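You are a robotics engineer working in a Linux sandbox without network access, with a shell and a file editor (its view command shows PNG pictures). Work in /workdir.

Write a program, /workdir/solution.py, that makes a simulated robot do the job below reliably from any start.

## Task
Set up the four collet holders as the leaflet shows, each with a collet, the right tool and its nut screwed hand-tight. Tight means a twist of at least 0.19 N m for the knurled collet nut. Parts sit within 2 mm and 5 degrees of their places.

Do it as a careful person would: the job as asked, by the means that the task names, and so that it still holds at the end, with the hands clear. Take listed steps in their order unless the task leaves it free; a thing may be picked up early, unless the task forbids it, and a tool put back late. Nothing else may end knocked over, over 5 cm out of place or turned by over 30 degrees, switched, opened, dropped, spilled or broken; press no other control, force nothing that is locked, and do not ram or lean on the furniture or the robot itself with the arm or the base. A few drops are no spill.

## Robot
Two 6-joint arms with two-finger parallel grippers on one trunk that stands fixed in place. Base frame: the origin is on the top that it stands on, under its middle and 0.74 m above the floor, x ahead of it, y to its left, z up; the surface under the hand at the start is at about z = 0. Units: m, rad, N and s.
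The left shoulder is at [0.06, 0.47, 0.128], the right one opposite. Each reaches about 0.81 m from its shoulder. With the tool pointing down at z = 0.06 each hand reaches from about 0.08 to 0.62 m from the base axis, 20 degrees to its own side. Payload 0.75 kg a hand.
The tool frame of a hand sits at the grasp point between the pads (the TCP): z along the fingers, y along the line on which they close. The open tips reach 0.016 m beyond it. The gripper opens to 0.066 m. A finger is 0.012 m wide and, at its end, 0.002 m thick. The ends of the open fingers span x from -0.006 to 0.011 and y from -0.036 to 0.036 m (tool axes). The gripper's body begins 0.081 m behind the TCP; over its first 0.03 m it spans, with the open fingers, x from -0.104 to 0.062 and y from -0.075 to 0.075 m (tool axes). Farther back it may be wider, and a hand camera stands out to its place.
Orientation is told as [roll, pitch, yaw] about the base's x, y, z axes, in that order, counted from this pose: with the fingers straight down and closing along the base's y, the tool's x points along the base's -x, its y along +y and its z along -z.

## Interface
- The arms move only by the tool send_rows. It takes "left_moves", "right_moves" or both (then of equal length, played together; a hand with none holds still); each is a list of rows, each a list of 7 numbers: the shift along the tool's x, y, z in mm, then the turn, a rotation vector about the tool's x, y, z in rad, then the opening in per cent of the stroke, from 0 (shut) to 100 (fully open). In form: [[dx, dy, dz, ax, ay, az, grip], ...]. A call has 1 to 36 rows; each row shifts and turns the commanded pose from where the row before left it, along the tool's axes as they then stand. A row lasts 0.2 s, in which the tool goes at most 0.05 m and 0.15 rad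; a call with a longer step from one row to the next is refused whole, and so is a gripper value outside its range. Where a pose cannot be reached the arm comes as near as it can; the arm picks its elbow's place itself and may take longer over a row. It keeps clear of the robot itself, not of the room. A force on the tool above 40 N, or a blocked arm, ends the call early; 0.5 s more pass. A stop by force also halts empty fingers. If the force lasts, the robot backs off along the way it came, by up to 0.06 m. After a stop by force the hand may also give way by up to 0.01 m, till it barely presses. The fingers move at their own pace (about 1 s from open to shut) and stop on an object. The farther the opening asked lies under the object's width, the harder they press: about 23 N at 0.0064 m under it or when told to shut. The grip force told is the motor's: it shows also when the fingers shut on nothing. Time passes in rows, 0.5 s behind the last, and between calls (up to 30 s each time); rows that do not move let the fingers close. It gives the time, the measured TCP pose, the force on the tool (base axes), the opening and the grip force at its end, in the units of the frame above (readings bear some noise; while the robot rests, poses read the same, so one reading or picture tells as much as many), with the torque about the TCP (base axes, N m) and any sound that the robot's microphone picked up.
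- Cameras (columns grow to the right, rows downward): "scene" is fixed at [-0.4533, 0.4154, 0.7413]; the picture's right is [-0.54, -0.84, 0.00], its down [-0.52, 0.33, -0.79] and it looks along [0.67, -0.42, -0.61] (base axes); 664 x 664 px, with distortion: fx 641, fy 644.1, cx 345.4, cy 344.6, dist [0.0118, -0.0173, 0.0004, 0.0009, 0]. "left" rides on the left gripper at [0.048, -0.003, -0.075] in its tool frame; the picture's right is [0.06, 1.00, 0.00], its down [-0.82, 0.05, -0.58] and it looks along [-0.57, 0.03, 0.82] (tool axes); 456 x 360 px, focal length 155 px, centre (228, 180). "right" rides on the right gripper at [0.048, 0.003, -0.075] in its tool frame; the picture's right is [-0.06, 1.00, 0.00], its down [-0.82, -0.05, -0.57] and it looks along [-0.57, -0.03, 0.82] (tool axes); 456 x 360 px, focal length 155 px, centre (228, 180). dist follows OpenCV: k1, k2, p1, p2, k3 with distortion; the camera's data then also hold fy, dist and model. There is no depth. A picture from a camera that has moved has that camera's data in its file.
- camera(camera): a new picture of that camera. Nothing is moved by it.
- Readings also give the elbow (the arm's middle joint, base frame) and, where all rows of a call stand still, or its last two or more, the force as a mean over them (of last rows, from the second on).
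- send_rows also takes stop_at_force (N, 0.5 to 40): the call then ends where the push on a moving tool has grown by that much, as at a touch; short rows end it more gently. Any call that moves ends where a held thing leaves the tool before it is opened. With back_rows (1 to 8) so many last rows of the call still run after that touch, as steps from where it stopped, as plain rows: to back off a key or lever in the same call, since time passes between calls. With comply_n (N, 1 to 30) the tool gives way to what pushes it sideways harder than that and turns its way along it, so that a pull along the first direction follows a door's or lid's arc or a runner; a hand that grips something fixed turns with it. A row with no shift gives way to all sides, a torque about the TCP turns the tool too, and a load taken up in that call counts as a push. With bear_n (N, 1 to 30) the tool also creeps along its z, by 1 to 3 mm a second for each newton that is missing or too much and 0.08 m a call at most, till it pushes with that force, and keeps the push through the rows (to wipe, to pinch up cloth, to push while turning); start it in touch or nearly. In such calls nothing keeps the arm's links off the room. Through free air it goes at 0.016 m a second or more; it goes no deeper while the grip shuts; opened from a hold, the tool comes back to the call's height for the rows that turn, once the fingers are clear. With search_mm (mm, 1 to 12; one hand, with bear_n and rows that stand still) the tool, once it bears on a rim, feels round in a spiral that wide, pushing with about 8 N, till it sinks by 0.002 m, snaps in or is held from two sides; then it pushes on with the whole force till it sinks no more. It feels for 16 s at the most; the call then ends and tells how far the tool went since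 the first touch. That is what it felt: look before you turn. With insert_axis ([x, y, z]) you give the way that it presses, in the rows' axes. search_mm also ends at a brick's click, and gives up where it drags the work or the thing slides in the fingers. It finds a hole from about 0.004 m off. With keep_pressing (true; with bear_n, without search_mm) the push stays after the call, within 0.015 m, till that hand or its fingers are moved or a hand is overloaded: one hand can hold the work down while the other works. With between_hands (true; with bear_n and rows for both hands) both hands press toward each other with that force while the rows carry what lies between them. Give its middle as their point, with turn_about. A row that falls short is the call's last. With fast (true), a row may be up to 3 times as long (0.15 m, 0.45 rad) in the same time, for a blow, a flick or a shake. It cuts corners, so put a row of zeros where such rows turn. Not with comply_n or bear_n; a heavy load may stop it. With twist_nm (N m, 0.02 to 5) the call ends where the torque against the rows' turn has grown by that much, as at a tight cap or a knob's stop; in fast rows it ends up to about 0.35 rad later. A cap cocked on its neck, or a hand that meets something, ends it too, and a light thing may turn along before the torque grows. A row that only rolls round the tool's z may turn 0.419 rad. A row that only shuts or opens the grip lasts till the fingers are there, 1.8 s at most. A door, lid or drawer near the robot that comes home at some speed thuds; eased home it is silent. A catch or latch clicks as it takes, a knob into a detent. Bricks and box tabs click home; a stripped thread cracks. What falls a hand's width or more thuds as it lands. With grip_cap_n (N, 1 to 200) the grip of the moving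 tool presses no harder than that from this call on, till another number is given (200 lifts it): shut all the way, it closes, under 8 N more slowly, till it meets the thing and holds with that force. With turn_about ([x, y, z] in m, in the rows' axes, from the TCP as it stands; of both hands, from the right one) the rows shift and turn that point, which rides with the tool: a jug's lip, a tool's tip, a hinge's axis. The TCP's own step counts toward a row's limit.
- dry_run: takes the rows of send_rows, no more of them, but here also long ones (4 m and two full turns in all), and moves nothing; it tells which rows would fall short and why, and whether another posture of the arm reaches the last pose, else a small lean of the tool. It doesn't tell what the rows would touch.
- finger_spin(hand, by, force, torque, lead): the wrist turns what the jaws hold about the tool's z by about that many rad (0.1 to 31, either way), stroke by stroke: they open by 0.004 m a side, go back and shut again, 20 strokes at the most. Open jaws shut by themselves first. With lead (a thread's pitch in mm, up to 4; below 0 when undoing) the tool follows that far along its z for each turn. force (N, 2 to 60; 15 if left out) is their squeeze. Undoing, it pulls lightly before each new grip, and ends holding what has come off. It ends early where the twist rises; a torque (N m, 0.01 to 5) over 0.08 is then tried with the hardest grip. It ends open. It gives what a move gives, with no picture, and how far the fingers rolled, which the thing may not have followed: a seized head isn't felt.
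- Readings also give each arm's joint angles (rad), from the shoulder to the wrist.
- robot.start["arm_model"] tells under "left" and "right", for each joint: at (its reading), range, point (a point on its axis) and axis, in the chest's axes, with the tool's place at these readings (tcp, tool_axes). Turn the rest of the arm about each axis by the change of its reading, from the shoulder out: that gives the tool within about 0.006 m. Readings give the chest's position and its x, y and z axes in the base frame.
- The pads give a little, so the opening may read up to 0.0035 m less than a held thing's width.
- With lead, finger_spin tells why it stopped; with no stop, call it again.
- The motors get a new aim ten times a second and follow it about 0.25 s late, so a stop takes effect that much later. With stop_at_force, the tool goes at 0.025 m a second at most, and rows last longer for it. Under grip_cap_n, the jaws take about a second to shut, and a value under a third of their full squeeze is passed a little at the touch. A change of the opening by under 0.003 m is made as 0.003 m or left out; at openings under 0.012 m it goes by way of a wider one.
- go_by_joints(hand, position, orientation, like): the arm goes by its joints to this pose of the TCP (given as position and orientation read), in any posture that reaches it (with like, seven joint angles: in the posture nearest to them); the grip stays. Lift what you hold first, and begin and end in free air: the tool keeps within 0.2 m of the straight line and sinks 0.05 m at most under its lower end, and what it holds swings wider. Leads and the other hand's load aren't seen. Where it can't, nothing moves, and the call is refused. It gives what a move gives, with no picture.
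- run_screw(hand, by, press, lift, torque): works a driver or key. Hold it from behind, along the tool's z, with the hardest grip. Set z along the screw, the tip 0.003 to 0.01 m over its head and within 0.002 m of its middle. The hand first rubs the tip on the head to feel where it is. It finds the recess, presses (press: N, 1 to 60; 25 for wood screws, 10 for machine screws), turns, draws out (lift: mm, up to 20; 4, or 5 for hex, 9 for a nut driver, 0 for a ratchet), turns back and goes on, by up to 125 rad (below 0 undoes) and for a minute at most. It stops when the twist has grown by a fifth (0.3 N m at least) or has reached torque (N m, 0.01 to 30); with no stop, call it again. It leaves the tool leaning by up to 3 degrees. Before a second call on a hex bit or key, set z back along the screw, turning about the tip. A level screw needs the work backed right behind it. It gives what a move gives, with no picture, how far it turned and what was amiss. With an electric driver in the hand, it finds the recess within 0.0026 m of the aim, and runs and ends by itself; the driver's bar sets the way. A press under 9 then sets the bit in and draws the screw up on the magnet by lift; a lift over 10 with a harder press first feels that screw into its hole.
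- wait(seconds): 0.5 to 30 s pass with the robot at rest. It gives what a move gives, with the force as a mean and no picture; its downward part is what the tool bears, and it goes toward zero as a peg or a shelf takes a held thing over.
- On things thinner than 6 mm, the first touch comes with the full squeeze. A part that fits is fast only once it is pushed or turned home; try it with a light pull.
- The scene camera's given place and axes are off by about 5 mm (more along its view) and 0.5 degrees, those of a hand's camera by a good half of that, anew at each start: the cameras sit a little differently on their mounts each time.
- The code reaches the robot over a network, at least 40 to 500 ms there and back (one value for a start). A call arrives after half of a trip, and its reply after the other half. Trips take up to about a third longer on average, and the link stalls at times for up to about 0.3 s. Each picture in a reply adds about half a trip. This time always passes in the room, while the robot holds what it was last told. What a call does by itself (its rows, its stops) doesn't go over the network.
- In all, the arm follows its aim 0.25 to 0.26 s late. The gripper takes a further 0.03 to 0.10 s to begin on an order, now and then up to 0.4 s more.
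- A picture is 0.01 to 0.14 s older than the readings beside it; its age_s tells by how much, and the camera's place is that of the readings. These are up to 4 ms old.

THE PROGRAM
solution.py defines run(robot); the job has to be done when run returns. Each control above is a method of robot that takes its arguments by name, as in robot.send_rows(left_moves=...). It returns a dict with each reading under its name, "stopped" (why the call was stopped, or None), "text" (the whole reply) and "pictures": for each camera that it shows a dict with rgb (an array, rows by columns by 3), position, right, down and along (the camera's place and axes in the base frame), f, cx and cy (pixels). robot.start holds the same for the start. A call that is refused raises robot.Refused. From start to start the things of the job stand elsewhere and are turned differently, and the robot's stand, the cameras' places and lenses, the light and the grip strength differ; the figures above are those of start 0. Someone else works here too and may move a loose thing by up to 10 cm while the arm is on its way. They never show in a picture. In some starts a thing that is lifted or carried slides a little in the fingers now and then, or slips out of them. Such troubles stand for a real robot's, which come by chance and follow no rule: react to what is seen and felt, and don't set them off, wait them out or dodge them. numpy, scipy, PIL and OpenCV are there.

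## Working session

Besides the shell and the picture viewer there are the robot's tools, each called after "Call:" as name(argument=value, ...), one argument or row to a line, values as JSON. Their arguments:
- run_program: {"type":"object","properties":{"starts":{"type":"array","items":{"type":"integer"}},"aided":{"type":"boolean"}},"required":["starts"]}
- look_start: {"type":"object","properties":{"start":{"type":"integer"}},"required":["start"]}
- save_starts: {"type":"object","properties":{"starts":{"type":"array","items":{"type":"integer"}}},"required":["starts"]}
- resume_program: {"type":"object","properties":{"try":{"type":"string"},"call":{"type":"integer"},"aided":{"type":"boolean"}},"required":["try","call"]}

Start 0 reads:
time_s: 0.0
left_position: [0.3456, 0.4115, 0.244]
left_orientation: [0.002, 0.014, 0.0]
left_ft_force: [0.1, 0.4, -0.5]
left_wrist_torque: [-0.02, 0.05, 0.0]
left_gripper_width: 0.066
left_grasp_force: 0.0
left_joint angles: [0.201, -0.215, 0.0, 1.752, 0.002, 1.618, 0.201]
left_elbow: [0.0542, 0.4711, 0.4337]
right_position: [0.3955, -0.4706, 0.2037]
right_orientation: [-0.002, 0.014, 0.002]
right_ft_force: [1.4, -0.1, -0.4]
right_wrist_torque: [-0.04, -0.05, -0.03]
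right_gripper_width: 0.066
right_grasp_force: 0.0
right_joint angles: [0.0, -0.066, 0.0, 1.73, -0.002, 1.492, -0.003]
right_elbow: [0.1, -0.47, 0.431]
chest position: [0.0001, 0.0001, 0.1279]
chest axes: [[1.0, 0.0, 0.0], [0.0, 1.0, 0.0], [0.0, 0.0, 1.0]]
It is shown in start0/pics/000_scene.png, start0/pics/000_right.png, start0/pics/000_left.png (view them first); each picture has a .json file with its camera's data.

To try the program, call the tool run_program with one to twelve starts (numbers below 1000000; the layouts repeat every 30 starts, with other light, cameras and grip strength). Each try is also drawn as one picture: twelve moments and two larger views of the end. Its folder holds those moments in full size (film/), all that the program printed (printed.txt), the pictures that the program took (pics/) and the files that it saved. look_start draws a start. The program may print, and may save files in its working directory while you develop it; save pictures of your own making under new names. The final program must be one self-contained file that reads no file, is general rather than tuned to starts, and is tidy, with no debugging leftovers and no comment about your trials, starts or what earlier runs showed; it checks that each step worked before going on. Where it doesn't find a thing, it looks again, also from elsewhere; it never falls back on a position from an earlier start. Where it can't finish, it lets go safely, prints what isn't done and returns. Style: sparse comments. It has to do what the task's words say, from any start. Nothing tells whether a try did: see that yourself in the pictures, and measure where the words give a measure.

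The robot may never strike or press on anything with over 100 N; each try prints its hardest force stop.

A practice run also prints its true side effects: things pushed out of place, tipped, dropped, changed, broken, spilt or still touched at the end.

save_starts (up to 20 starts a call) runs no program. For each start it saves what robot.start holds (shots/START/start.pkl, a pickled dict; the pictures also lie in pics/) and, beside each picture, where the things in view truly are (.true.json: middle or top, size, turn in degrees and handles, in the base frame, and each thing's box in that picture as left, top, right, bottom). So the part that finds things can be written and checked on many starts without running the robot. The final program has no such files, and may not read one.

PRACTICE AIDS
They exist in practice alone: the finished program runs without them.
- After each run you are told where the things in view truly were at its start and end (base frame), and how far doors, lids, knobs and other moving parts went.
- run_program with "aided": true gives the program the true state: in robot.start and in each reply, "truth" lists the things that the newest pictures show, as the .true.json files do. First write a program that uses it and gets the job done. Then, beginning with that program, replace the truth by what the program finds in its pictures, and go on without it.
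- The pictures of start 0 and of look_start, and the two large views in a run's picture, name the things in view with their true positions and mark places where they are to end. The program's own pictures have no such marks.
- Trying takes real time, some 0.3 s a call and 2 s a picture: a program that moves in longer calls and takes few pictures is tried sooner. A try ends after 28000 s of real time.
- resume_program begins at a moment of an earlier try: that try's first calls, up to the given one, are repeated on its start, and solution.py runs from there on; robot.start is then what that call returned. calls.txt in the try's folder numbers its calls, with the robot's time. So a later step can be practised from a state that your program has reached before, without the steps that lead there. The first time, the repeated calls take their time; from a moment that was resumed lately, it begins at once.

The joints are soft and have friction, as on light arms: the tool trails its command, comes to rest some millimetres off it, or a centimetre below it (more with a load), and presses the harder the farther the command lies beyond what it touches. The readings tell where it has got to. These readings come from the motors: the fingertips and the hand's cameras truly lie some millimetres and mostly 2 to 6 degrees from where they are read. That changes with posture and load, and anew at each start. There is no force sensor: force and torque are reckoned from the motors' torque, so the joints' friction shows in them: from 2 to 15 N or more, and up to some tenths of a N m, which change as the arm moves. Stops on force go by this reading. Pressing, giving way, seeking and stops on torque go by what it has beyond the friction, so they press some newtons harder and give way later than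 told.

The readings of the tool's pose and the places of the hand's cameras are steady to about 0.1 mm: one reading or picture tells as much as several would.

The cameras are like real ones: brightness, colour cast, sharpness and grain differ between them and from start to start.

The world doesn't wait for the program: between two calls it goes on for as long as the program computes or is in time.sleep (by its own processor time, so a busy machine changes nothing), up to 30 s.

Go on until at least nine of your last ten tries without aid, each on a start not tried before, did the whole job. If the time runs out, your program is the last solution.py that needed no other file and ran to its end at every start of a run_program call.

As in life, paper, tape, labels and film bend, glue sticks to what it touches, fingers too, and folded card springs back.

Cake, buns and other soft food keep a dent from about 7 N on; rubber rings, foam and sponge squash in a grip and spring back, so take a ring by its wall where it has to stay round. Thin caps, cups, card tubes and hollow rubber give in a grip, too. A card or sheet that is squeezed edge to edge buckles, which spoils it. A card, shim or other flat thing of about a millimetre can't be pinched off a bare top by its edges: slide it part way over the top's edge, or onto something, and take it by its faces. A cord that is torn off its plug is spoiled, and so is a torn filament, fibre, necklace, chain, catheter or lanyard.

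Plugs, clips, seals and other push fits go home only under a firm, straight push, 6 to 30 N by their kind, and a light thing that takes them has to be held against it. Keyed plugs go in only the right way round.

```bash
cd /workdir; ls -laR . | head -50; cat start0/pics/*.json; nproc; free -g; python3 -c "import cv2, scipy, numpy; print(cv2.__version__, scipy.__version__, numpy.__version__)"; pip list 2>/dev/null
```

```text
.:
total 16
drwxr-xr-x  4 agent agent 4096 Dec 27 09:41 .
drwxr-xr-x 22 root  root  4096 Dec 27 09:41 ..
drwxr-xr-x  2 agent agent 4096 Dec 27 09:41 pics
drwxr-xr-x  3 agent agent 4096 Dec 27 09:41 start0

./pics:
total 8
drwxr-xr-x 2 agent agent 4096 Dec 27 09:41 .
drwxr-xr-x 4 agent agent 4096 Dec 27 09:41 ..

./start0:
total 12
drwxr-xr-x 3 agent agent 4096 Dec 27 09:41 .
drwxr-xr-x 4 agent agent 4096 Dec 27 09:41 ..
drwxr-xr-x 2 agent agent 4096 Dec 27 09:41 pics

./start0/pics:
total 1072
drwxr-xr-x 2 agent agent   4096 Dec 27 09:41 .
drwxr-xr-x 3 agent agent   4096 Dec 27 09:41 ..
-rw-r--r-- 1 agent agent    198 Jan  1  1970 000_left.json
-rw-r--r-- 1 agent agent 241339 Jan  1  1970 000_left.png
-rw-r--r-- 1 agent agent    200 Jan  1  1970 000_right.json
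-rw-r--r-- 1 agent agent 205826 Jan  1  1970 000_right.png
-rw-r--r-- 1 agent agent    277 Jan  1  1970 000_scene.json
-rw-r--r-- 1 agent agent 623782 Jan  1  1970 000_scene.png
{"position": [0.2986, 0.4076, 0.3189], "right": [-0.0605, 0.9982, 0.0026], "down": [0.8239, 0.0485, 0.5646], "along": [0.5635, 0.0363, -0.8253], "f": 154.8, "cx": 228.0, "cy": 180.0, "age_s": 0.037}{"position": [0.3486, -0.4673, 0.2798], "right": [0.0573, 0.9983, -0.0025], "down": [0.8247, -0.0459, 0.5636], "along": [0.5626, -0.0344, -0.826], "f": 154.8, "cx": 228.0, "cy": 180.0, "age_s": 0.033}{"position": [-0.4533, 0.4154, 0.7413], "right": [-0.535, -0.8449, 0.0], "down": [-0.5161, 0.3268, -0.7917], "along": [0.6689, -0.4235, -0.6109], "f": 641.0, "cx": 345.4, "cy": 344.6, "fy": 644.1, "dist": [0.0118, -0.0173, 0.0004, 0.0009, 0], "model": "radial", "age_s": 0.037}2
               total        used        free      shared  buff/cache   available
Mem:               3           0           3           0           0           3
Swap:              0           0           0
4.12.0 1.16.1 2.3.5
```

View /workdir/start0/pics/000_scene.png

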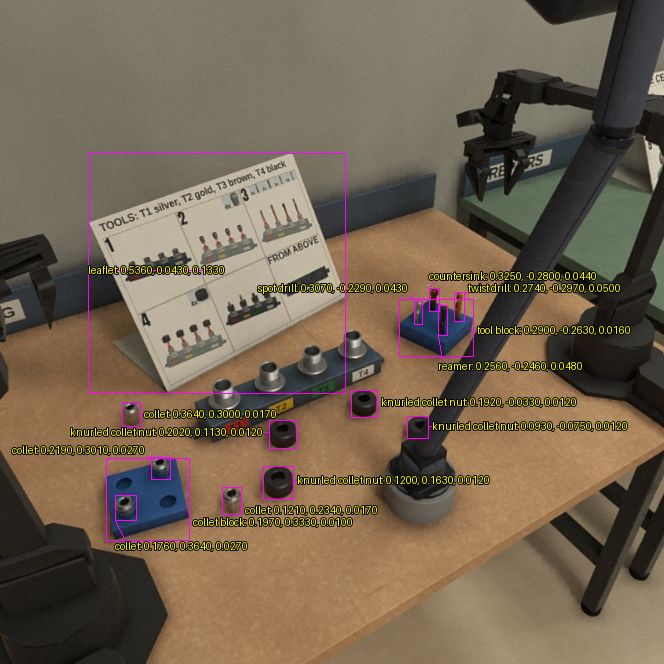

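View /workdir/start0/pics/000_right.png

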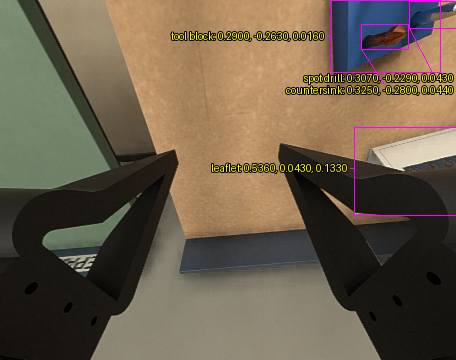

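View /workdir/start0/pics/000_left.png

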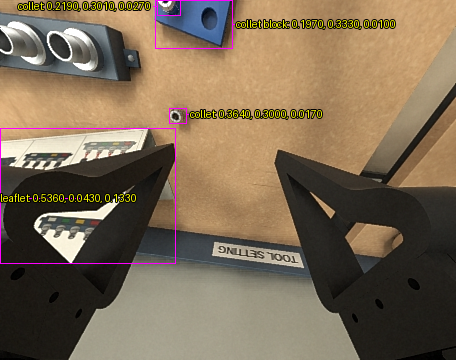

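Call:
save_starts(
  starts=[0,1,2,3,4,5,6,7,8,9,10,11,12,13,14,15,16,17,18,19],
)

```text
shots/0: start.pkl, pics/000_scene.true.json, pics/000_right.true.json, pics/000_left.true.json
shots/1: start.pkl, pics/000_scene.true.json, pics/000_right.true.json, pics/000_left.true.json
shots/2: start.pkl, pics/000_scene.true.json, pics/000_right.true.json, pics/000_left.true.json
shots/3: start.pkl, pics/000_scene.true.json, pics/000_right.true.json, pics/000_left.true.json
shots/4: start.pkl, pics/000_scene.true.json, pics/000_right.true.json, pics/000_left.true.json
shots/5: start.pkl, pics/000_scene.true.json, pics/000_right.true.json, pics/000_left.true.json
shots/6: start.pkl, pics/000_scene.true.json, pics/000_right.true.json, pics/000_left.true.json
shots/7: start.pkl, pics/000_scene.true.json, pics/000_right.true.json, pics/000_left.true.json
shots/8: start.pkl, pics/000_scene.true.json, pics/000_right.true.json, pics/000_left.true.json
shots/9: start.pkl, pics/000_scene.true.json, pics/000_right.true.json, pics/000_left.true.json
shots/10: start.pkl, pics/000_scene.true.json, pics/000_right.true.json, pics/000_left.true.json
shots/11: start.pkl, pics/000_scene.true.json, pics/000_right.true.json, pics/000_left.true.json
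shots/12: start.pkl, pics/000_scene.true.json, pics/000_right.true.json, pics/000_left.true.json
shots/13: start.pkl, pics/000_scene.true.json, pics/000_right.true.json, pics/000_left.true.json
shots/14: start.pkl, pics/000_scene.true.json, pics/000_right.true.json, pics/000_left.true.json
shots/15: start.pkl, pics/000_scene.true.json, pics/000_right.true.json, pics/000_left.true.json
shots/16: start.pkl, pics/000_scene.true.json, pics/000_right.true.json, pics/000_left.true.json
shots/17: start.pkl, pics/000_scene.true.json, pics/000_right.true.json, pics/000_left.true.json
shots/18: start.pkl, pics/000_scene.true.json, pics/000_right.true.json, pics/000_left.true.json
shots/19: start.pkl, pics/000_scene.true.json, pics/000_right.true.json, pics/000_left.true.json
```

```bash
cd /workdir; ls shots shots/0 shots/0/pics; cat shots/0/pics/*scene.true.json
```

```text
shots:
0
1
10
11
12
13
14
15
16
17
18
19
2
3
4
5
6
7
8
9

shots/0:
pics
start.pkl

shots/0/pics:
000_left.json
000_left.png
000_left.true.json
000_right.json
000_right.png
000_right.true.json
000_scene.json
000_scene.png
000_scene.true.json
{"time_s": 0.0, "things": [{"name": "collet", "centre": [0.176, 0.364, 0.027], "size": [0.025, 0.025, 0.034], "yaw": -101.0, "tilt": 0, "foot_top_z": [0.01, 0.044], "box": [115, 495, 136, 520]}, {"name": "spot drill", "centre": [0.307, -0.229, 0.043], "size": [0.012, 0.012, 0.072], "yaw": -71.0, "tilt": 0, "foot_top_z": [0.007, 0.079], "box": [414, 301, 422, 324]}, {"name": "collet", "centre": [0.121, 0.234, 0.017], "size": [0.025, 0.025, 0.034], "yaw": -143.0, "tilt": 0, "foot_top_z": [0.0, 0.034], "box": [222, 487, 241, 514]}, {"name": "twist drill", "centre": [0.274, -0.297, 0.05], "size": [0.012, 0.012, 0.085], "yaw": -31.0, "tilt": 0, "foot_top_z": [0.007, 0.092], "box":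 [454, 292, 464, 321]}, {"name": "collet", "centre": [0.364, 0.3, 0.017], "size": [0.025, 0.025, 0.034], "yaw": -99.0, "tilt": 0, "foot_top_z": [0.0, 0.034], "box": [122, 402, 140, 426]}, {"name": "countersink", "centre": [0.325, -0.28, 0.044], "size": [0.016, 0.016, 0.073], "yaw": 9.0, "tilt": 0, "foot_top_z": [0.007, 0.08], "box": [429, 288, 439, 311]}, {"name": "collet", "centre": [0.219, 0.301, 0.027], "size": [0.025, 0.025, 0.034], "yaw": -50.0, "tilt": 0, "foot_top_z": [0.01, 0.044], "box": [151, 457, 170, 479]}, {"name": "reamer", "centre": [0.256, -0.246, 0.048], "size": [0.012, 0.012, 0.081], "yaw": 49.0, "tilt": 0, "foot_top_z": [0.007, 0.088], "box": [438, 305, 447, 335]}, {"name": "knurled collet nut", "centre": [0.202, 0.113, 0.012], "size": [0.042, 0.042, 0.024], "yaw": 52.0, "tilt": 0, "foot_top_z": [0.0, 0.024], "box": [269, 420, 296, 448]}, {"name": "knurled collet nut", "centre": [0.12, 0.163, 0.012], "size": [0.042, 0.042, 0.024], "yaw": 42.0, "tilt": 0, "foot_top_z": [0.0, 0.024], "box": [263, 466, 293, 499]}, {"name": "knurled collet nut", "centre": [0.192, -0.033, 0.012], "size": [0.042, 0.042, 0.024], "yaw": -76.0, "tilt": 0, "foot_top_z": [0.0, 0.024], "box": [351, 390, 377, 417]}, {"name": "knurled collet nut", "centre": [0.093, -0.075, 0.012], "size": [0.042, 0.042, 0.024], "yaw": -138.0, "tilt": 0, "foot_top_z": [0.0, 0.024], "box": [407, 416, 428, 438]}, {"name": "collet block", "centre": [0.197, 0.333, 0.01], "size": [0.1, 0.1, 0.02], "yaw": -101.0, "tilt": 0, "foot_top_z": [0.0, 0.02], "box": [106, 458, 189, 540]}, {"name": "tool block", "centre": [0.29, -0.263, 0.016], "size": [0.1, 0.1, 0.032], "yaw": -71.0, "tilt": 0, "foot_top_z": [0.0, 0.032], "box": [399, 299, 473, 356]}, {"name": "leaflet", "centre": [0.536, 0.043, 0.133], "size": [0.42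, 0.193, 0.265], "yaw": -78.0, "tilt": 0, "foot_top_z": [0.0, 0.265], "box": [88, 153, 345, 393]}]}
```

Call:
save_starts(
  starts=[20,21,22,23,24,25,26,27,28,29,30,31,32,33,34,35,36,37,38,39],
)

```text
shots/20: start.pkl, pics/000_scene.true.json, pics/000_right.true.json, pics/000_left.true.json
shots/21: start.pkl, pics/000_scene.true.json, pics/000_right.true.json, pics/000_left.true.json
shots/22: start.pkl, pics/000_scene.true.json, pics/000_right.true.json, pics/000_left.true.json
shots/23: start.pkl, pics/000_scene.true.json, pics/000_right.true.json, pics/000_left.true.json
shots/24: start.pkl, pics/000_scene.true.json, pics/000_right.true.json, pics/000_left.true.json
shots/25: start.pkl, pics/000_scene.true.json, pics/000_right.true.json, pics/000_left.true.json
shots/26: start.pkl, pics/000_scene.true.json, pics/000_right.true.json, pics/000_left.true.json
shots/27: start.pkl, pics/000_scene.true.json, pics/000_right.true.json, pics/000_left.true.json
shots/28: start.pkl, pics/000_scene.true.json, pics/000_right.true.json, pics/000_left.true.json
shots/29: start.pkl, pics/000_scene.true.json, pics/000_right.true.json, pics/000_left.true.json
shots/30: start.pkl, pics/000_scene.true.json, pics/000_right.true.json, pics/000_left.true.json
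shots/31: start.pkl, pics/000_scene.true.json, pics/000_right.true.json, pics/000_left.true.json
shots/32: start.pkl, pics/000_scene.true.json, pics/000_right.true.json, pics/000_left.true.json
shots/33: start.pkl, pics/000_scene.true.json, pics/000_right.true.json, pics/000_left.true.json
shots/34: start.pkl, pics/000_scene.true.json, pics/000_right.true.json, pics/000_left.true.json
shots/35: start.pkl, pics/000_scene.true.json, pics/000_right.true.json, pics/000_left.true.json
shots/36: start.pkl, pics/000_scene.true.json, pics/000_right.true.json, pics/000_left.true.json
shots/37: start.pkl, pics/000_scene.true.json, pics/000_right.true.json, pics/000_left.true.json
shots/38: start.pkl, pics/000_scene.true.json, pics/000_right.true.json, pics/000_left.true.json
shots/39: start.pkl, pics/000_scene.true.json, pics/000_right.true.json, pics/000_left.true.json
```

```bash
cd /workdir; mkdir -p v; python3 -c "
import pickle, numpy as np, cv2
s=pickle.load(open('shots/0/start.pkl','rb'))
for k,v in s.items():
    if k=='pictures':
        for c,p in v.items(): print(c,{a:(b if a!='rgb' else b.shape) for a,b in p.items()})
    else: print(k,':',v)
im=cv2.imread('shots/0/pics/000_scene.png')
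cv2.imwrite('v/a.png',cv2.resize(im[140:400,80:360],None,fx=4,fy=4,interpolation=cv2.INTER_CUBIC))
cv2.imwrite('v/b.png',cv2.resize(im[270:560,90:490],None,fx=3.5,fy=3.5,interpolation=cv2.INTER_CUBIC))
"
```

```text
stopped : None
text : time_s: 0.0
left_position: [0.3456, 0.4115, 0.244]
left_orientation: [0.002, 0.014, 0.0]
left_ft_force: [0.1, 0.4, -0.5]
left_wrist_torque: [-0.02, 0.05, 0.0]
left_gripper_width: 0.066
left_grasp_force: 0.0
left_joint angles: [0.201, -0.215, 0.0, 1.752, 0.002, 1.618, 0.201]
left_elbow: [0.0542, 0.4711, 0.4337]
right_position: [0.3955, -0.4706, 0.2037]
right_orientation: [-0.002, 0.014, 0.002]
right_ft_force: [1.4, -0.1, -0.4]
right_wrist_torque: [-0.04, -0.05, -0.03]
right_gripper_width: 0.066
right_grasp_force: 0.0
right_joint angles: [0.0, -0.066, 0.0, 1.73, -0.002, 1.492, -0.003]
right_elbow: [0.1, -0.47, 0.431]
chest position: [0.0001, 0.0001, 0.1279]
chest axes: [[1.0, 0.0, 0.0], [0.0, 1.0, 0.0], [0.0, 0.0, 1.0]]
time_s : 0.0
left_position : [0.3456, 0.4115, 0.244]
left_orientation : [0.002, 0.014, 0.0]
left_ft_force : [0.1, 0.4, -0.5]
left_wrist_torque : [-0.02, 0.05, 0.0]
left_gripper_width : 0.066
left_grasp_force : 0.0
left_joint angles : [0.201, -0.215, 0.0, 1.752, 0.002, 1.618, 0.201]
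left_elbow : [0.0542, 0.4711, 0.4337]
right_position : [0.3955, -0.4706, 0.2037]
right_orientation : [-0.002, 0.014, 0.002]
right_ft_force : [1.4, -0.1, -0.4]
right_wrist_torque : [-0.04, -0.05, -0.03]
right_gripper_width : 0.066
right_grasp_force : 0.0
right_joint angles : [0.0, -0.066, 0.0, 1.73, -0.002, 1.492, -0.003]
right_elbow : [0.1, -0.47, 0.431]
chest position : [0.0001, 0.0001, 0.1279]
chest axes : [[1.0, 0.0, 0.0], [0.0, 1.0, 0.0], [0.0, 0.0, 1.0]]
scene {'position': array([-0.4533,  0.4154,  0.7413]), 'right': array([-0.535 , -0.8449,  0.    ]), 'down': array([-0.5161,  0.3268, -0.7917]), 'along': array([ 0.6689, -0.4235, -0.6109]), 'f': 641.0, 'cx': 345.4, 'cy': 344.6, 'fy': 644.1, 'dist': array([ 0.0118, -0.0173,  0.0004,  0.0009,  0.    ]), 'model': 'radial', 'age_s': 0.037, 'rgb': (664, 664, 3)}
right {'position': array([ 0.3486, -0.4673,  0.2798]), 'right': array([ 0.0573,  0.9983, -0.0025]), 'down': array([ 0.8247, -0.0459,  0.5636]), 'along': array([ 0.5626, -0.0344, -0.826 ]), 'f': 154.8, 'cx': 228.0, 'cy': 180.0, 'age_s': 0.033, 'rgb': (360, 456, 3)}
left {'position': array([0.2986, 0.4076, 0.3189]), 'right': array([-0.0605,  0.9982,  0.0026]), 'down': array([0.8239, 0.0485, 0.5646]), 'along': array([ 0.5635,  0.0363, -0.8253]), 'f': 154.8, 'cx': 228.0, 'cy': 180.0, 'age_s': 0.037, 'rgb': (360, 456, 3)}
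arm_model : {'left': {'at': [0.20141, -0.21433, 0.0, 1.75249, 0.0014, 1.61775, 0.20106], 'range': [[-3.05433, 3.05433], [-1.81514, 1.22173], [0.0, 0.0], [0.03491, 3.10669], [-3.05433, 3.05433], [-1.8326, 2.19911], [-3.05433, 3.05433]], 'point': [[0.06, 0.47, -0.048], [0.06, 0.47, 0.0], [0.06, 0.47, 0.0], [0.0545, 0.4711, 0.3058], [0.2503, 0.4311, 0.3124], [0.3482, 0.4111, 0.3157], [0.3468, 0.4113, 0.2109]], 'axis': [[0.0, 0.0, -1.0], [0.2001, 0.9798, 0.0], [0.0, 0.0, 0.0], [0.2001, 0.9798, 0.0], [-0.9792, 0.2, -0.0327], [0.2002, 0.9798, -0.0013], [0.0142, -0.0016, 0.9999]], 'slides': [False, False, False, False, False, False, False], 'tcp': [0.3455, 0.4114, 0.1159], 'tool_axes': [[-0.9999, -0.0003, 0.0134], [-0.0003, 1.0, 0.0016], [-0.0134, 0.0016, -0.9999]]}, 'right': {'at': [-0.00035, -0.0658, 0.0, 1.73032, -0.00227, 1.49243, -0.00297], 'range': [[-3.05433, 3.05433], [-1.81514, 1.22173], [0.0, 0.0], [0.03491, 3.10669], [-3.05433, 3.05433], [-1.8326, 2.19911], [-3.05433, 3.05433]], 'point': [[0.06, -0.47, -0.048], [0.06, -0.47, 0.0], [0.06, -0.47, 0.0], [0.0997, -0.47, 0.3033], [0.2988, -0.4701, 0.2846], [0.3984, -0.4701, 0.2752], [0.3968, -0.4703, 0.1705]], 'axis': [[0.0, 0.0, 1.0], [0.0003, 1.0, 0.0], [0.0, 0.0, 0.0], [0.0003, 1.0, 0.0], [0.9956, -0.0003, -0.0937], [0.0001, 1.0, -0.0022], [-0.0155, -0.0022, -0.9999]], 'slides': [False, False, False, False, False, False, False], 'tcp': [0.3954, -0.4706, 0.0755], 'tool_axes': [[-0.9999, -0.002, 0.0147], [-0.002, 1.0, -0.0022], [-0.0147, -0.0022, -0.9999]]}}
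```

View /workdir/v/a.png

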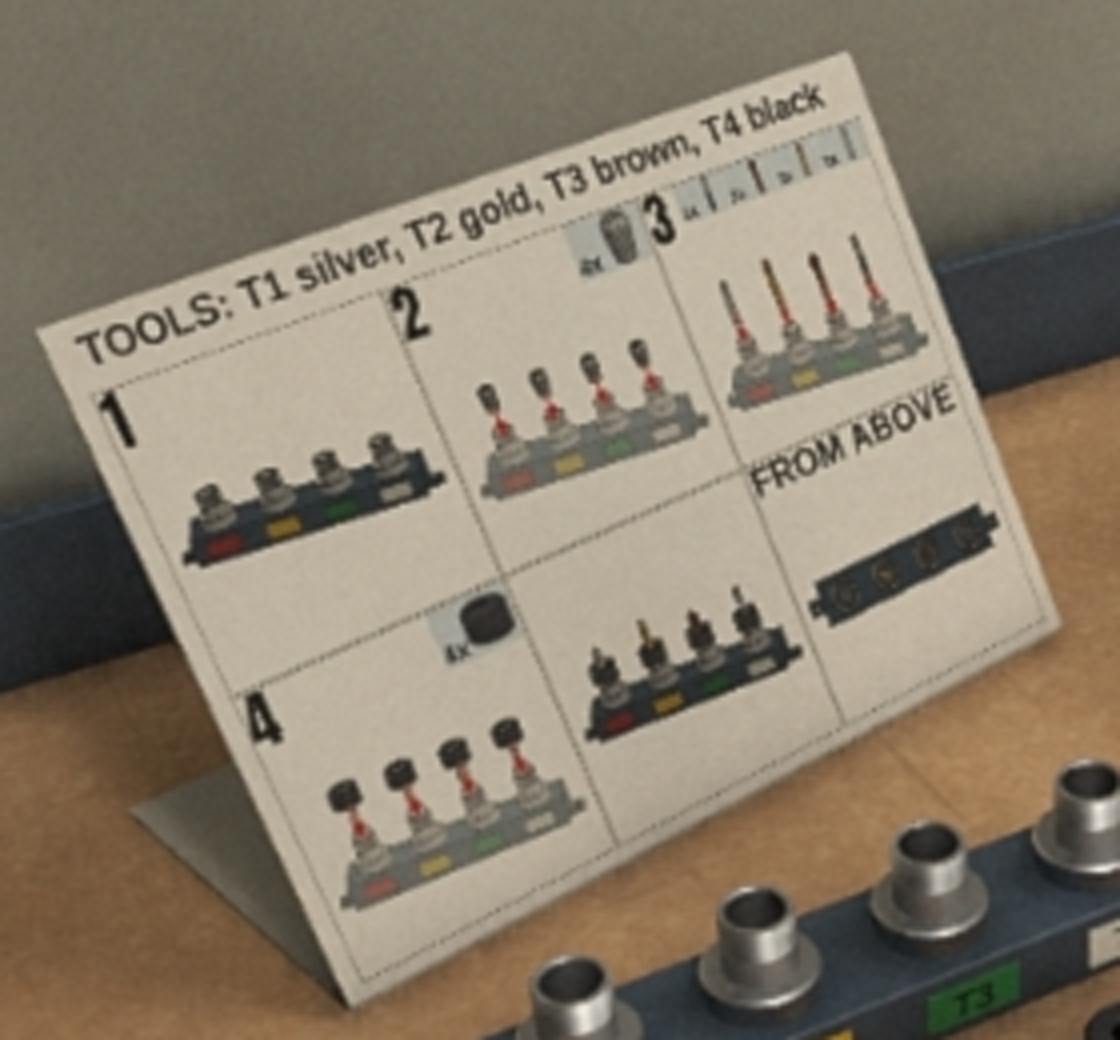

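View /workdir/v/b.png

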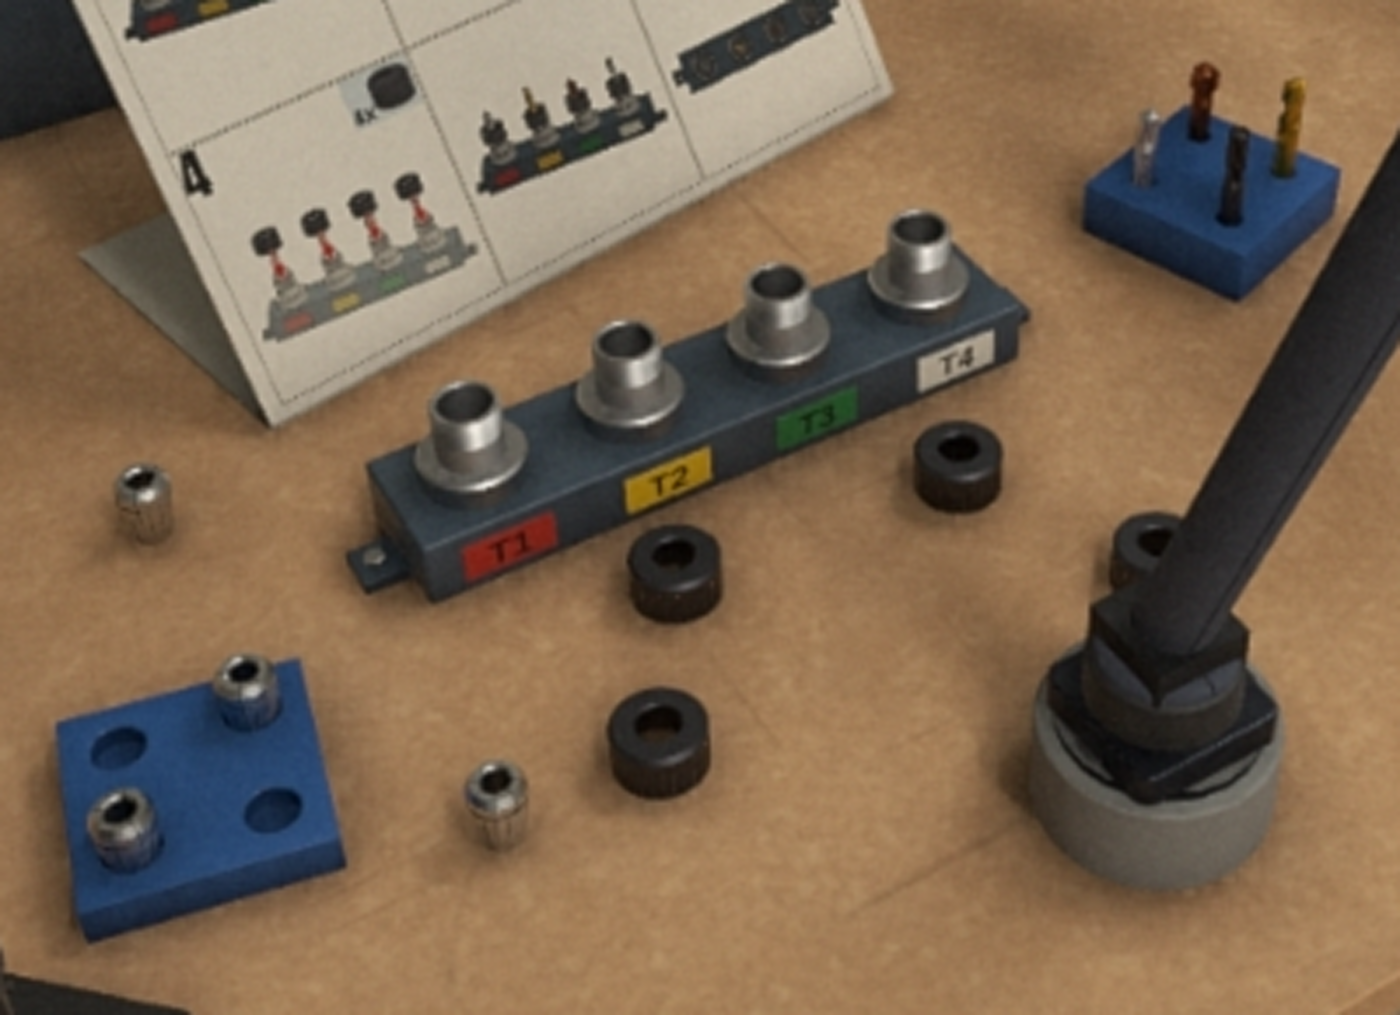

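```bash
cd /workdir; python3 -c "
import pickle, numpy as np, cv2, json
for g in range(5):
    ims=[]
    for i in range(6):
        n=g*6+i
        im=cv2.imread(f'shots/{n}/pics/000_scene.png')
        cv2.putText(im,str(n),(10,30),0,1,(0,0,255),2)
        ims.append(im)
    cv2.imwrite(f'v/g{g}.png',np.vstack([np.hstack(ims[:3]),np.hstack(ims[3:])]))
for n in range(40):
    s=pickle.load(open(f'shots/{n}/start.pkl','rb'))
    p=s['pictures']['scene']
    print(n,p['position'],p['along'],p['f'],p['rgb'].shape,s['left_position'],s['right_position'],s['pictures']['left']['f'],s['pictures']['right']['f'], s['arm_model']['left']['point'][0],s['chest position'])
"
```

```text
0 [-0.4533  0.4154  0.7413] [ 0.6689 -0.4235 -0.6109] 641.0 (664, 664, 3) [0.3456, 0.4115, 0.244] [0.3955, -0.4706, 0.2037] 154.8 154.8 [0.06, 0.47, -0.048] [0.0001, 0.0001, 0.1279]
1 [-0.3768 -0.5511  0.8415] [ 0.4889  0.5733 -0.6575] 713.6 (664, 664, 3) [0.3437, 0.362, 0.2922] [0.3953, -0.4704, 0.2031] 154.8 154.8 [0.06, 0.47, -0.048] [-0.0, 0.0001, 0.1279]
2 [-0.4073  0.8926  1.0019] [ 0.4921 -0.6086 -0.6224] 899.7 (664, 664, 3) [0.3802, 0.4386, 0.286] [0.3958, -0.4691, 0.2038] 154.8 154.8 [0.06, 0.47, -0.048] [-0.0, -0.0001, 0.1281]
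3 [-0.0733  0.4435  0.8419] [ 0.3362 -0.4676 -0.8175] 654.1 (664, 664, 3) [0.3344, 0.1127, 0.2428] [0.3338, -0.1133, 0.2424] 154.8 154.8 [0.06, 0.47, -0.048] [-0.0002, -0.0001, 0.1282]
4 [-0.3501 -0.3493  0.7466] [ 0.5773  0.4679 -0.6692] 689.5 (664, 664, 3) [0.3765, 0.4231, 0.271] [0.2893, -0.0106, 0.2418] 154.8 154.8 [0.06, 0.47, -0.048] [-0.0001, -0.0001, 0.1278]
5 [-0.2401  0.3643  0.9032] [ 0.4196 -0.3868 -0.8212] 641.6 (664, 664, 3) [0.3345, 0.2506, 0.2662] [0.285, -0.0448, 0.2729] 154.8 154.8 [0.06, 0.47, -0.048] [-0.0001, -0.0001, 0.1279]
6 [-0.334   0.9293  0.8485] [ 0.4237 -0.7001 -0.5747] 914.1 (664, 664, 3) [0.3541, 0.3316, 0.2441] [0.3481, -0.0577, 0.2415] 154.8 154.8 [0.06, 0.47, -0.048] [-0.0001, 0.0002, 0.128]
7 [-0.3995  0.9225  1.3106] [ 0.4183 -0.5609 -0.7144] 914.1 (664, 664, 3) [0.2694, 0.1029, 0.2826] [0.3116, -0.164, 0.2433] 154.8 154.8 [0.06, 0.47, -0.048] [-0.0001, 0.0001, 0.1278]
8 [-0.3725  1.0896  1.2939] [ 0.3532 -0.6183 -0.7021] 914.1 (664, 664, 3) [0.3129, 0.1636, 0.2437] [0.3431, -0.0837, 0.2423] 154.8 154.8 [0.06, 0.47, -0.048] [-0.0001, 0.0, 0.128]
9 [-0.3178  0.4422  0.8489] [ 0.546  -0.3909 -0.741 ] 819.0 (664, 664, 3) [0.3121, 0.1648, 0.2426] [0.3343, -0.1119, 0.242] 154.8 154.8 [0.06, 0.47, -0.048] [0.0002, 0.0001, 0.128]
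10 [-0.3468 -0.4454  0.8192] [ 0.5677  0.4541 -0.6866] 594.7 (664, 664, 3) [0.2868, 0.031, 0.2421] [0.3451, -0.2347, 0.2438] 154.8 154.8 [0.06, 0.47, -0.048] [-0.0001, -0.0001, 0.1281]
11 [0.2809 0.7378 0.6235] [ 0.0592 -0.8073 -0.5872] 803.1 (664, 664, 3) [0.3292, 0.1278, 0.269] [0.2699, -0.1025, 0.2844] 154.8 154.8 [0.06, 0.47, -0.048] [0.0, 0.0001, 0.128]
12 [ 0.1562 -0.5758  0.8605] [ 0.0787  0.5877 -0.8052] 645.5 (664, 664, 3) [0.3285, 0.1296, 0.2717] [0.3407, -0.0911, 0.2426] 154.8 154.8 [0.06, 0.47, -0.048] [-0.0, -0.0001, 0.1281]
13 [-0.4004 -0.639   1.0364] [ 0.4352  0.5613 -0.7039] 914.1 (664, 664, 3) [0.303, 0.1824, 0.2438] [0.3278, -0.1292, 0.2426] 154.8 154.8 [0.06, 0.47, -0.048] [-0.0, 0.0, 0.128]
14 [-0.2445  0.3883  0.6945] [ 0.5735 -0.5389 -0.617 ] 747.6 (664, 664, 3) [0.3375, 0.1015, 0.2422] [0.3059, -0.1757, 0.2434] 154.8 154.8 [0.06, 0.47, -0.048] [-0.0002, 0.0002, 0.128]
15 [-0.5755  0.9595  1.1161] [ 0.5068 -0.6229 -0.5959] 914.1 (664, 664, 3) [0.3466, 0.0648, 0.2417] [0.3117, -0.1657, 0.243] 154.8 154.8 [0.06, 0.47, -0.048] [0.0, 0.0, 0.128]
16 [-0.3694  0.4035  0.7702] [ 0.6255 -0.3738 -0.6848] 677.1 (664, 664, 3) [0.3669, 0.3387, 0.2696] [0.3953, -0.4692, 0.2036] 154.8 154.8 [0.06, 0.47, -0.048] [0.0001, 0.0001, 0.1279]
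17 [-0.1996  0.3736  0.8648] [ 0.4245 -0.378  -0.8228] 735.5 (664, 664, 3) [0.293, 0.1977, 0.2678] [0.3249, -0.1365, 0.2427] 154.8 154.8 [0.06, 0.47, -0.048] [-0.0001, -0.0, 0.1281]
18 [-0.2136 -0.1222  1.0075] [ 0.3081  0.1181 -0.944 ] 687.5 (664, 664, 3) [0.3155, 0.1582, 0.2426] [0.3371, -0.1028, 0.2424] 154.8 154.8 [0.06, 0.47, -0.048] [0.0002, -0.0001, 0.1281]
19 [-0.4303  1.1051  1.1944] [ 0.3882 -0.6562 -0.647 ] 914.1 (664, 664, 3) [0.3544, 0.3353, 0.2853] [0.3492, -0.0527, 0.2415] 154.8 154.8 [0.06, 0.47, -0.048] [0.0001, 0.0001, 0.128]
20 [-0.4169 -0.5274  1.0879] [ 0.535   0.4073 -0.7402] 914.1 (664, 664, 3) [0.333, 0.1161, 0.2721] [0.3199, -0.1481, 0.2432] 154.8 154.8 [0.06, 0.47, -0.048] [-0.0001, 0.0001, 0.1281]
21 [-0.2597 -0.5144  0.7589] [ 0.5771  0.4328 -0.6926] 707.3 (664, 664, 3) [0.2865, 0.0279, 0.2421] [0.3692, -0.2856, 0.2432] 154.8 154.8 [0.06, 0.47, -0.048] [0.0002, -0.0, 0.128]
22 [-0.1638  0.5731  1.1327] [ 0.2893 -0.5095 -0.8104] 914.1 (664, 664, 3) [0.3485, 0.0506, 0.2416] [0.3091, -0.17, 0.2431] 154.8 154.8 [0.06, 0.47, -0.048] [-0.0, -0.0001, 0.1279]
23 [-0.4125 -0.78    1.4343] [ 0.3685  0.525  -0.7672] 914.1 (664, 664, 3) [0.3153, 0.2743, 0.3188] [0.2882, -0.0232, 0.2417] 154.8 154.8 [0.06, 0.47, -0.048] [-0.0, 0.0001, 0.1281]
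24 [-0.1368 -0.0765  1.04  ] [ 0.2641  0.1383 -0.9545] 593.9 (664, 664, 3) [0.3065, 0.1762, 0.243] [0.3339, -0.1129, 0.2419] 154.8 154.8 [0.06, 0.47, -0.048] [0.0001, -0.0001, 0.128]
25 [-0.496 -0.957  1.367] [ 0.4066  0.5575 -0.7238] 914.1 (664, 664, 3) [0.3288, 0.1285, 0.2426] [0.2651, -0.1136, 0.2955] 154.8 154.8 [0.06, 0.47, -0.048] [0.0002, 0.0002, 0.1279]
26 [-0.1204  0.3868  0.8701] [ 0.3685 -0.4952 -0.7868] 598.6 (664, 664, 3) [0.3168, 0.1556, 0.2434] [0.2721, -0.0963, 0.2829] 154.8 154.8 [0.06, 0.47, -0.048] [-0.0, 0.0, 0.128]
27 [-0.3032 -0.713   1.065 ] [ 0.4008  0.5521 -0.7311] 914.1 (664, 664, 3) [0.348, 0.2317, 0.2433] [0.2874, -0.0298, 0.2682] 154.8 154.8 [0.06, 0.47, -0.048] [0.0001, -0.0001, 0.1281]
28 [-0.0932  1.1145  0.6567] [ 0.2952 -0.8495 -0.4372] 914.1 (664, 664, 3) [0.2847, 0.2108, 0.3141] [0.2836, -0.0532, 0.2699] 154.8 154.8 [0.06, 0.47, -0.048] [0.0001, 0.0001, 0.128]
29 [-0.2139 -0.7837  1.0089] [ 0.3026  0.6725 -0.6754] 871.4 (664, 664, 3) [0.3789, 0.3513, 0.2889] [0.3473, -0.0632, 0.2417] 154.8 154.8 [0.06, 0.47, -0.048] [-0.0001, 0.0, 0.128]
30 [-0.0361 -0.5744  0.9307] [ 0.2112  0.5841 -0.7837] 772.6 (664, 664, 3) [0.2801, 0.3786, 0.3206] [0.3956, -0.4707, 0.2035] 154.8 154.8 [0.06, 0.47, -0.048] [-0.0001, 0.0001, 0.1281]
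31 [-0.184   0.5369  0.8151] [ 0.3291 -0.5266 -0.7838] 639.7 (664, 664, 3) [0.3092, 0.2825, 0.3135] [0.2882, -0.0156, 0.2424] 154.8 154.8 [0.06, 0.47, -0.048] [-0.0, -0.0, 0.128]
32 [-0.2097  0.4625  0.9335] [ 0.4178 -0.4417 -0.794 ] 734.0 (664, 664, 3) [0.253, 0.3338, 0.3718] [0.2891, -0.0087, 0.2419] 154.8 154.8 [0.06, 0.47, -0.048] [-0.0, -0.0001, 0.128]
33 [-0.678 -0.815  1.304] [ 0.5609  0.4624 -0.6867] 914.1 (664, 664, 3) [0.3144, 0.1605, 0.2431] [0.3285, -0.1274, 0.2426] 154.8 154.8 [0.06, 0.47, -0.048] [-0.0001, 0.0, 0.128]
34 [-0.3836 -0.4332  0.6532] [ 0.5898  0.5756 -0.5665] 807.7 (664, 664, 3) [0.3102, 0.2817, 0.2854] [0.2889, -0.0198, 0.2417] 154.8 154.8 [0.06, 0.47, -0.048] [0.0001, 0.0, 0.1279]
35 [-0.3851  0.5524  0.6283] [ 0.6278 -0.5929 -0.5043] 636.1 (664, 664, 3) [0.2919, 0.1997, 0.2837] [0.3503, -0.0441, 0.2374] 154.8 154.8 [0.06, 0.47, -0.048] [0.0, 0.0, 0.128]
36 [-0.1278  0.4943  0.8732] [ 0.2458 -0.4839 -0.8399] 742.6 (664, 664, 3) [0.3198, 0.2695, 0.3029] [0.3466, -0.0651, 0.2413] 154.8 154.8 [0.06, 0.47, -0.048] [0.0, 0.0001, 0.1279]
37 [-0.168  -0.6205  1.1618] [ 0.3722  0.4775 -0.7959] 914.1 (664, 664, 3) [0.3323, 0.1178, 0.2424] [0.3215, -0.1431, 0.2428] 154.8 154.8 [0.06, 0.47, -0.048] [0.0002, -0.0, 0.1281]
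38 [-0.6827 -0.8403  1.2783] [ 0.5398  0.524  -0.6588] 914.1 (664, 664, 3) [0.313, 0.1634, 0.2437] [0.3396, -0.0966, 0.2422] 154.8 154.8 [0.06, 0.47, -0.048] [0.0001, -0.0001, 0.128]
39 [ 0.1409 -0.7182  0.742 ] [ 0.0878  0.736  -0.6712] 680.5 (664, 664, 3) [0.3425, 0.2395, 0.2436] [0.348, -0.0618, 0.2413] 154.8 154.8 [0.06, 0.47, -0.048] [0.0001, -0.0002, 0.128]
```

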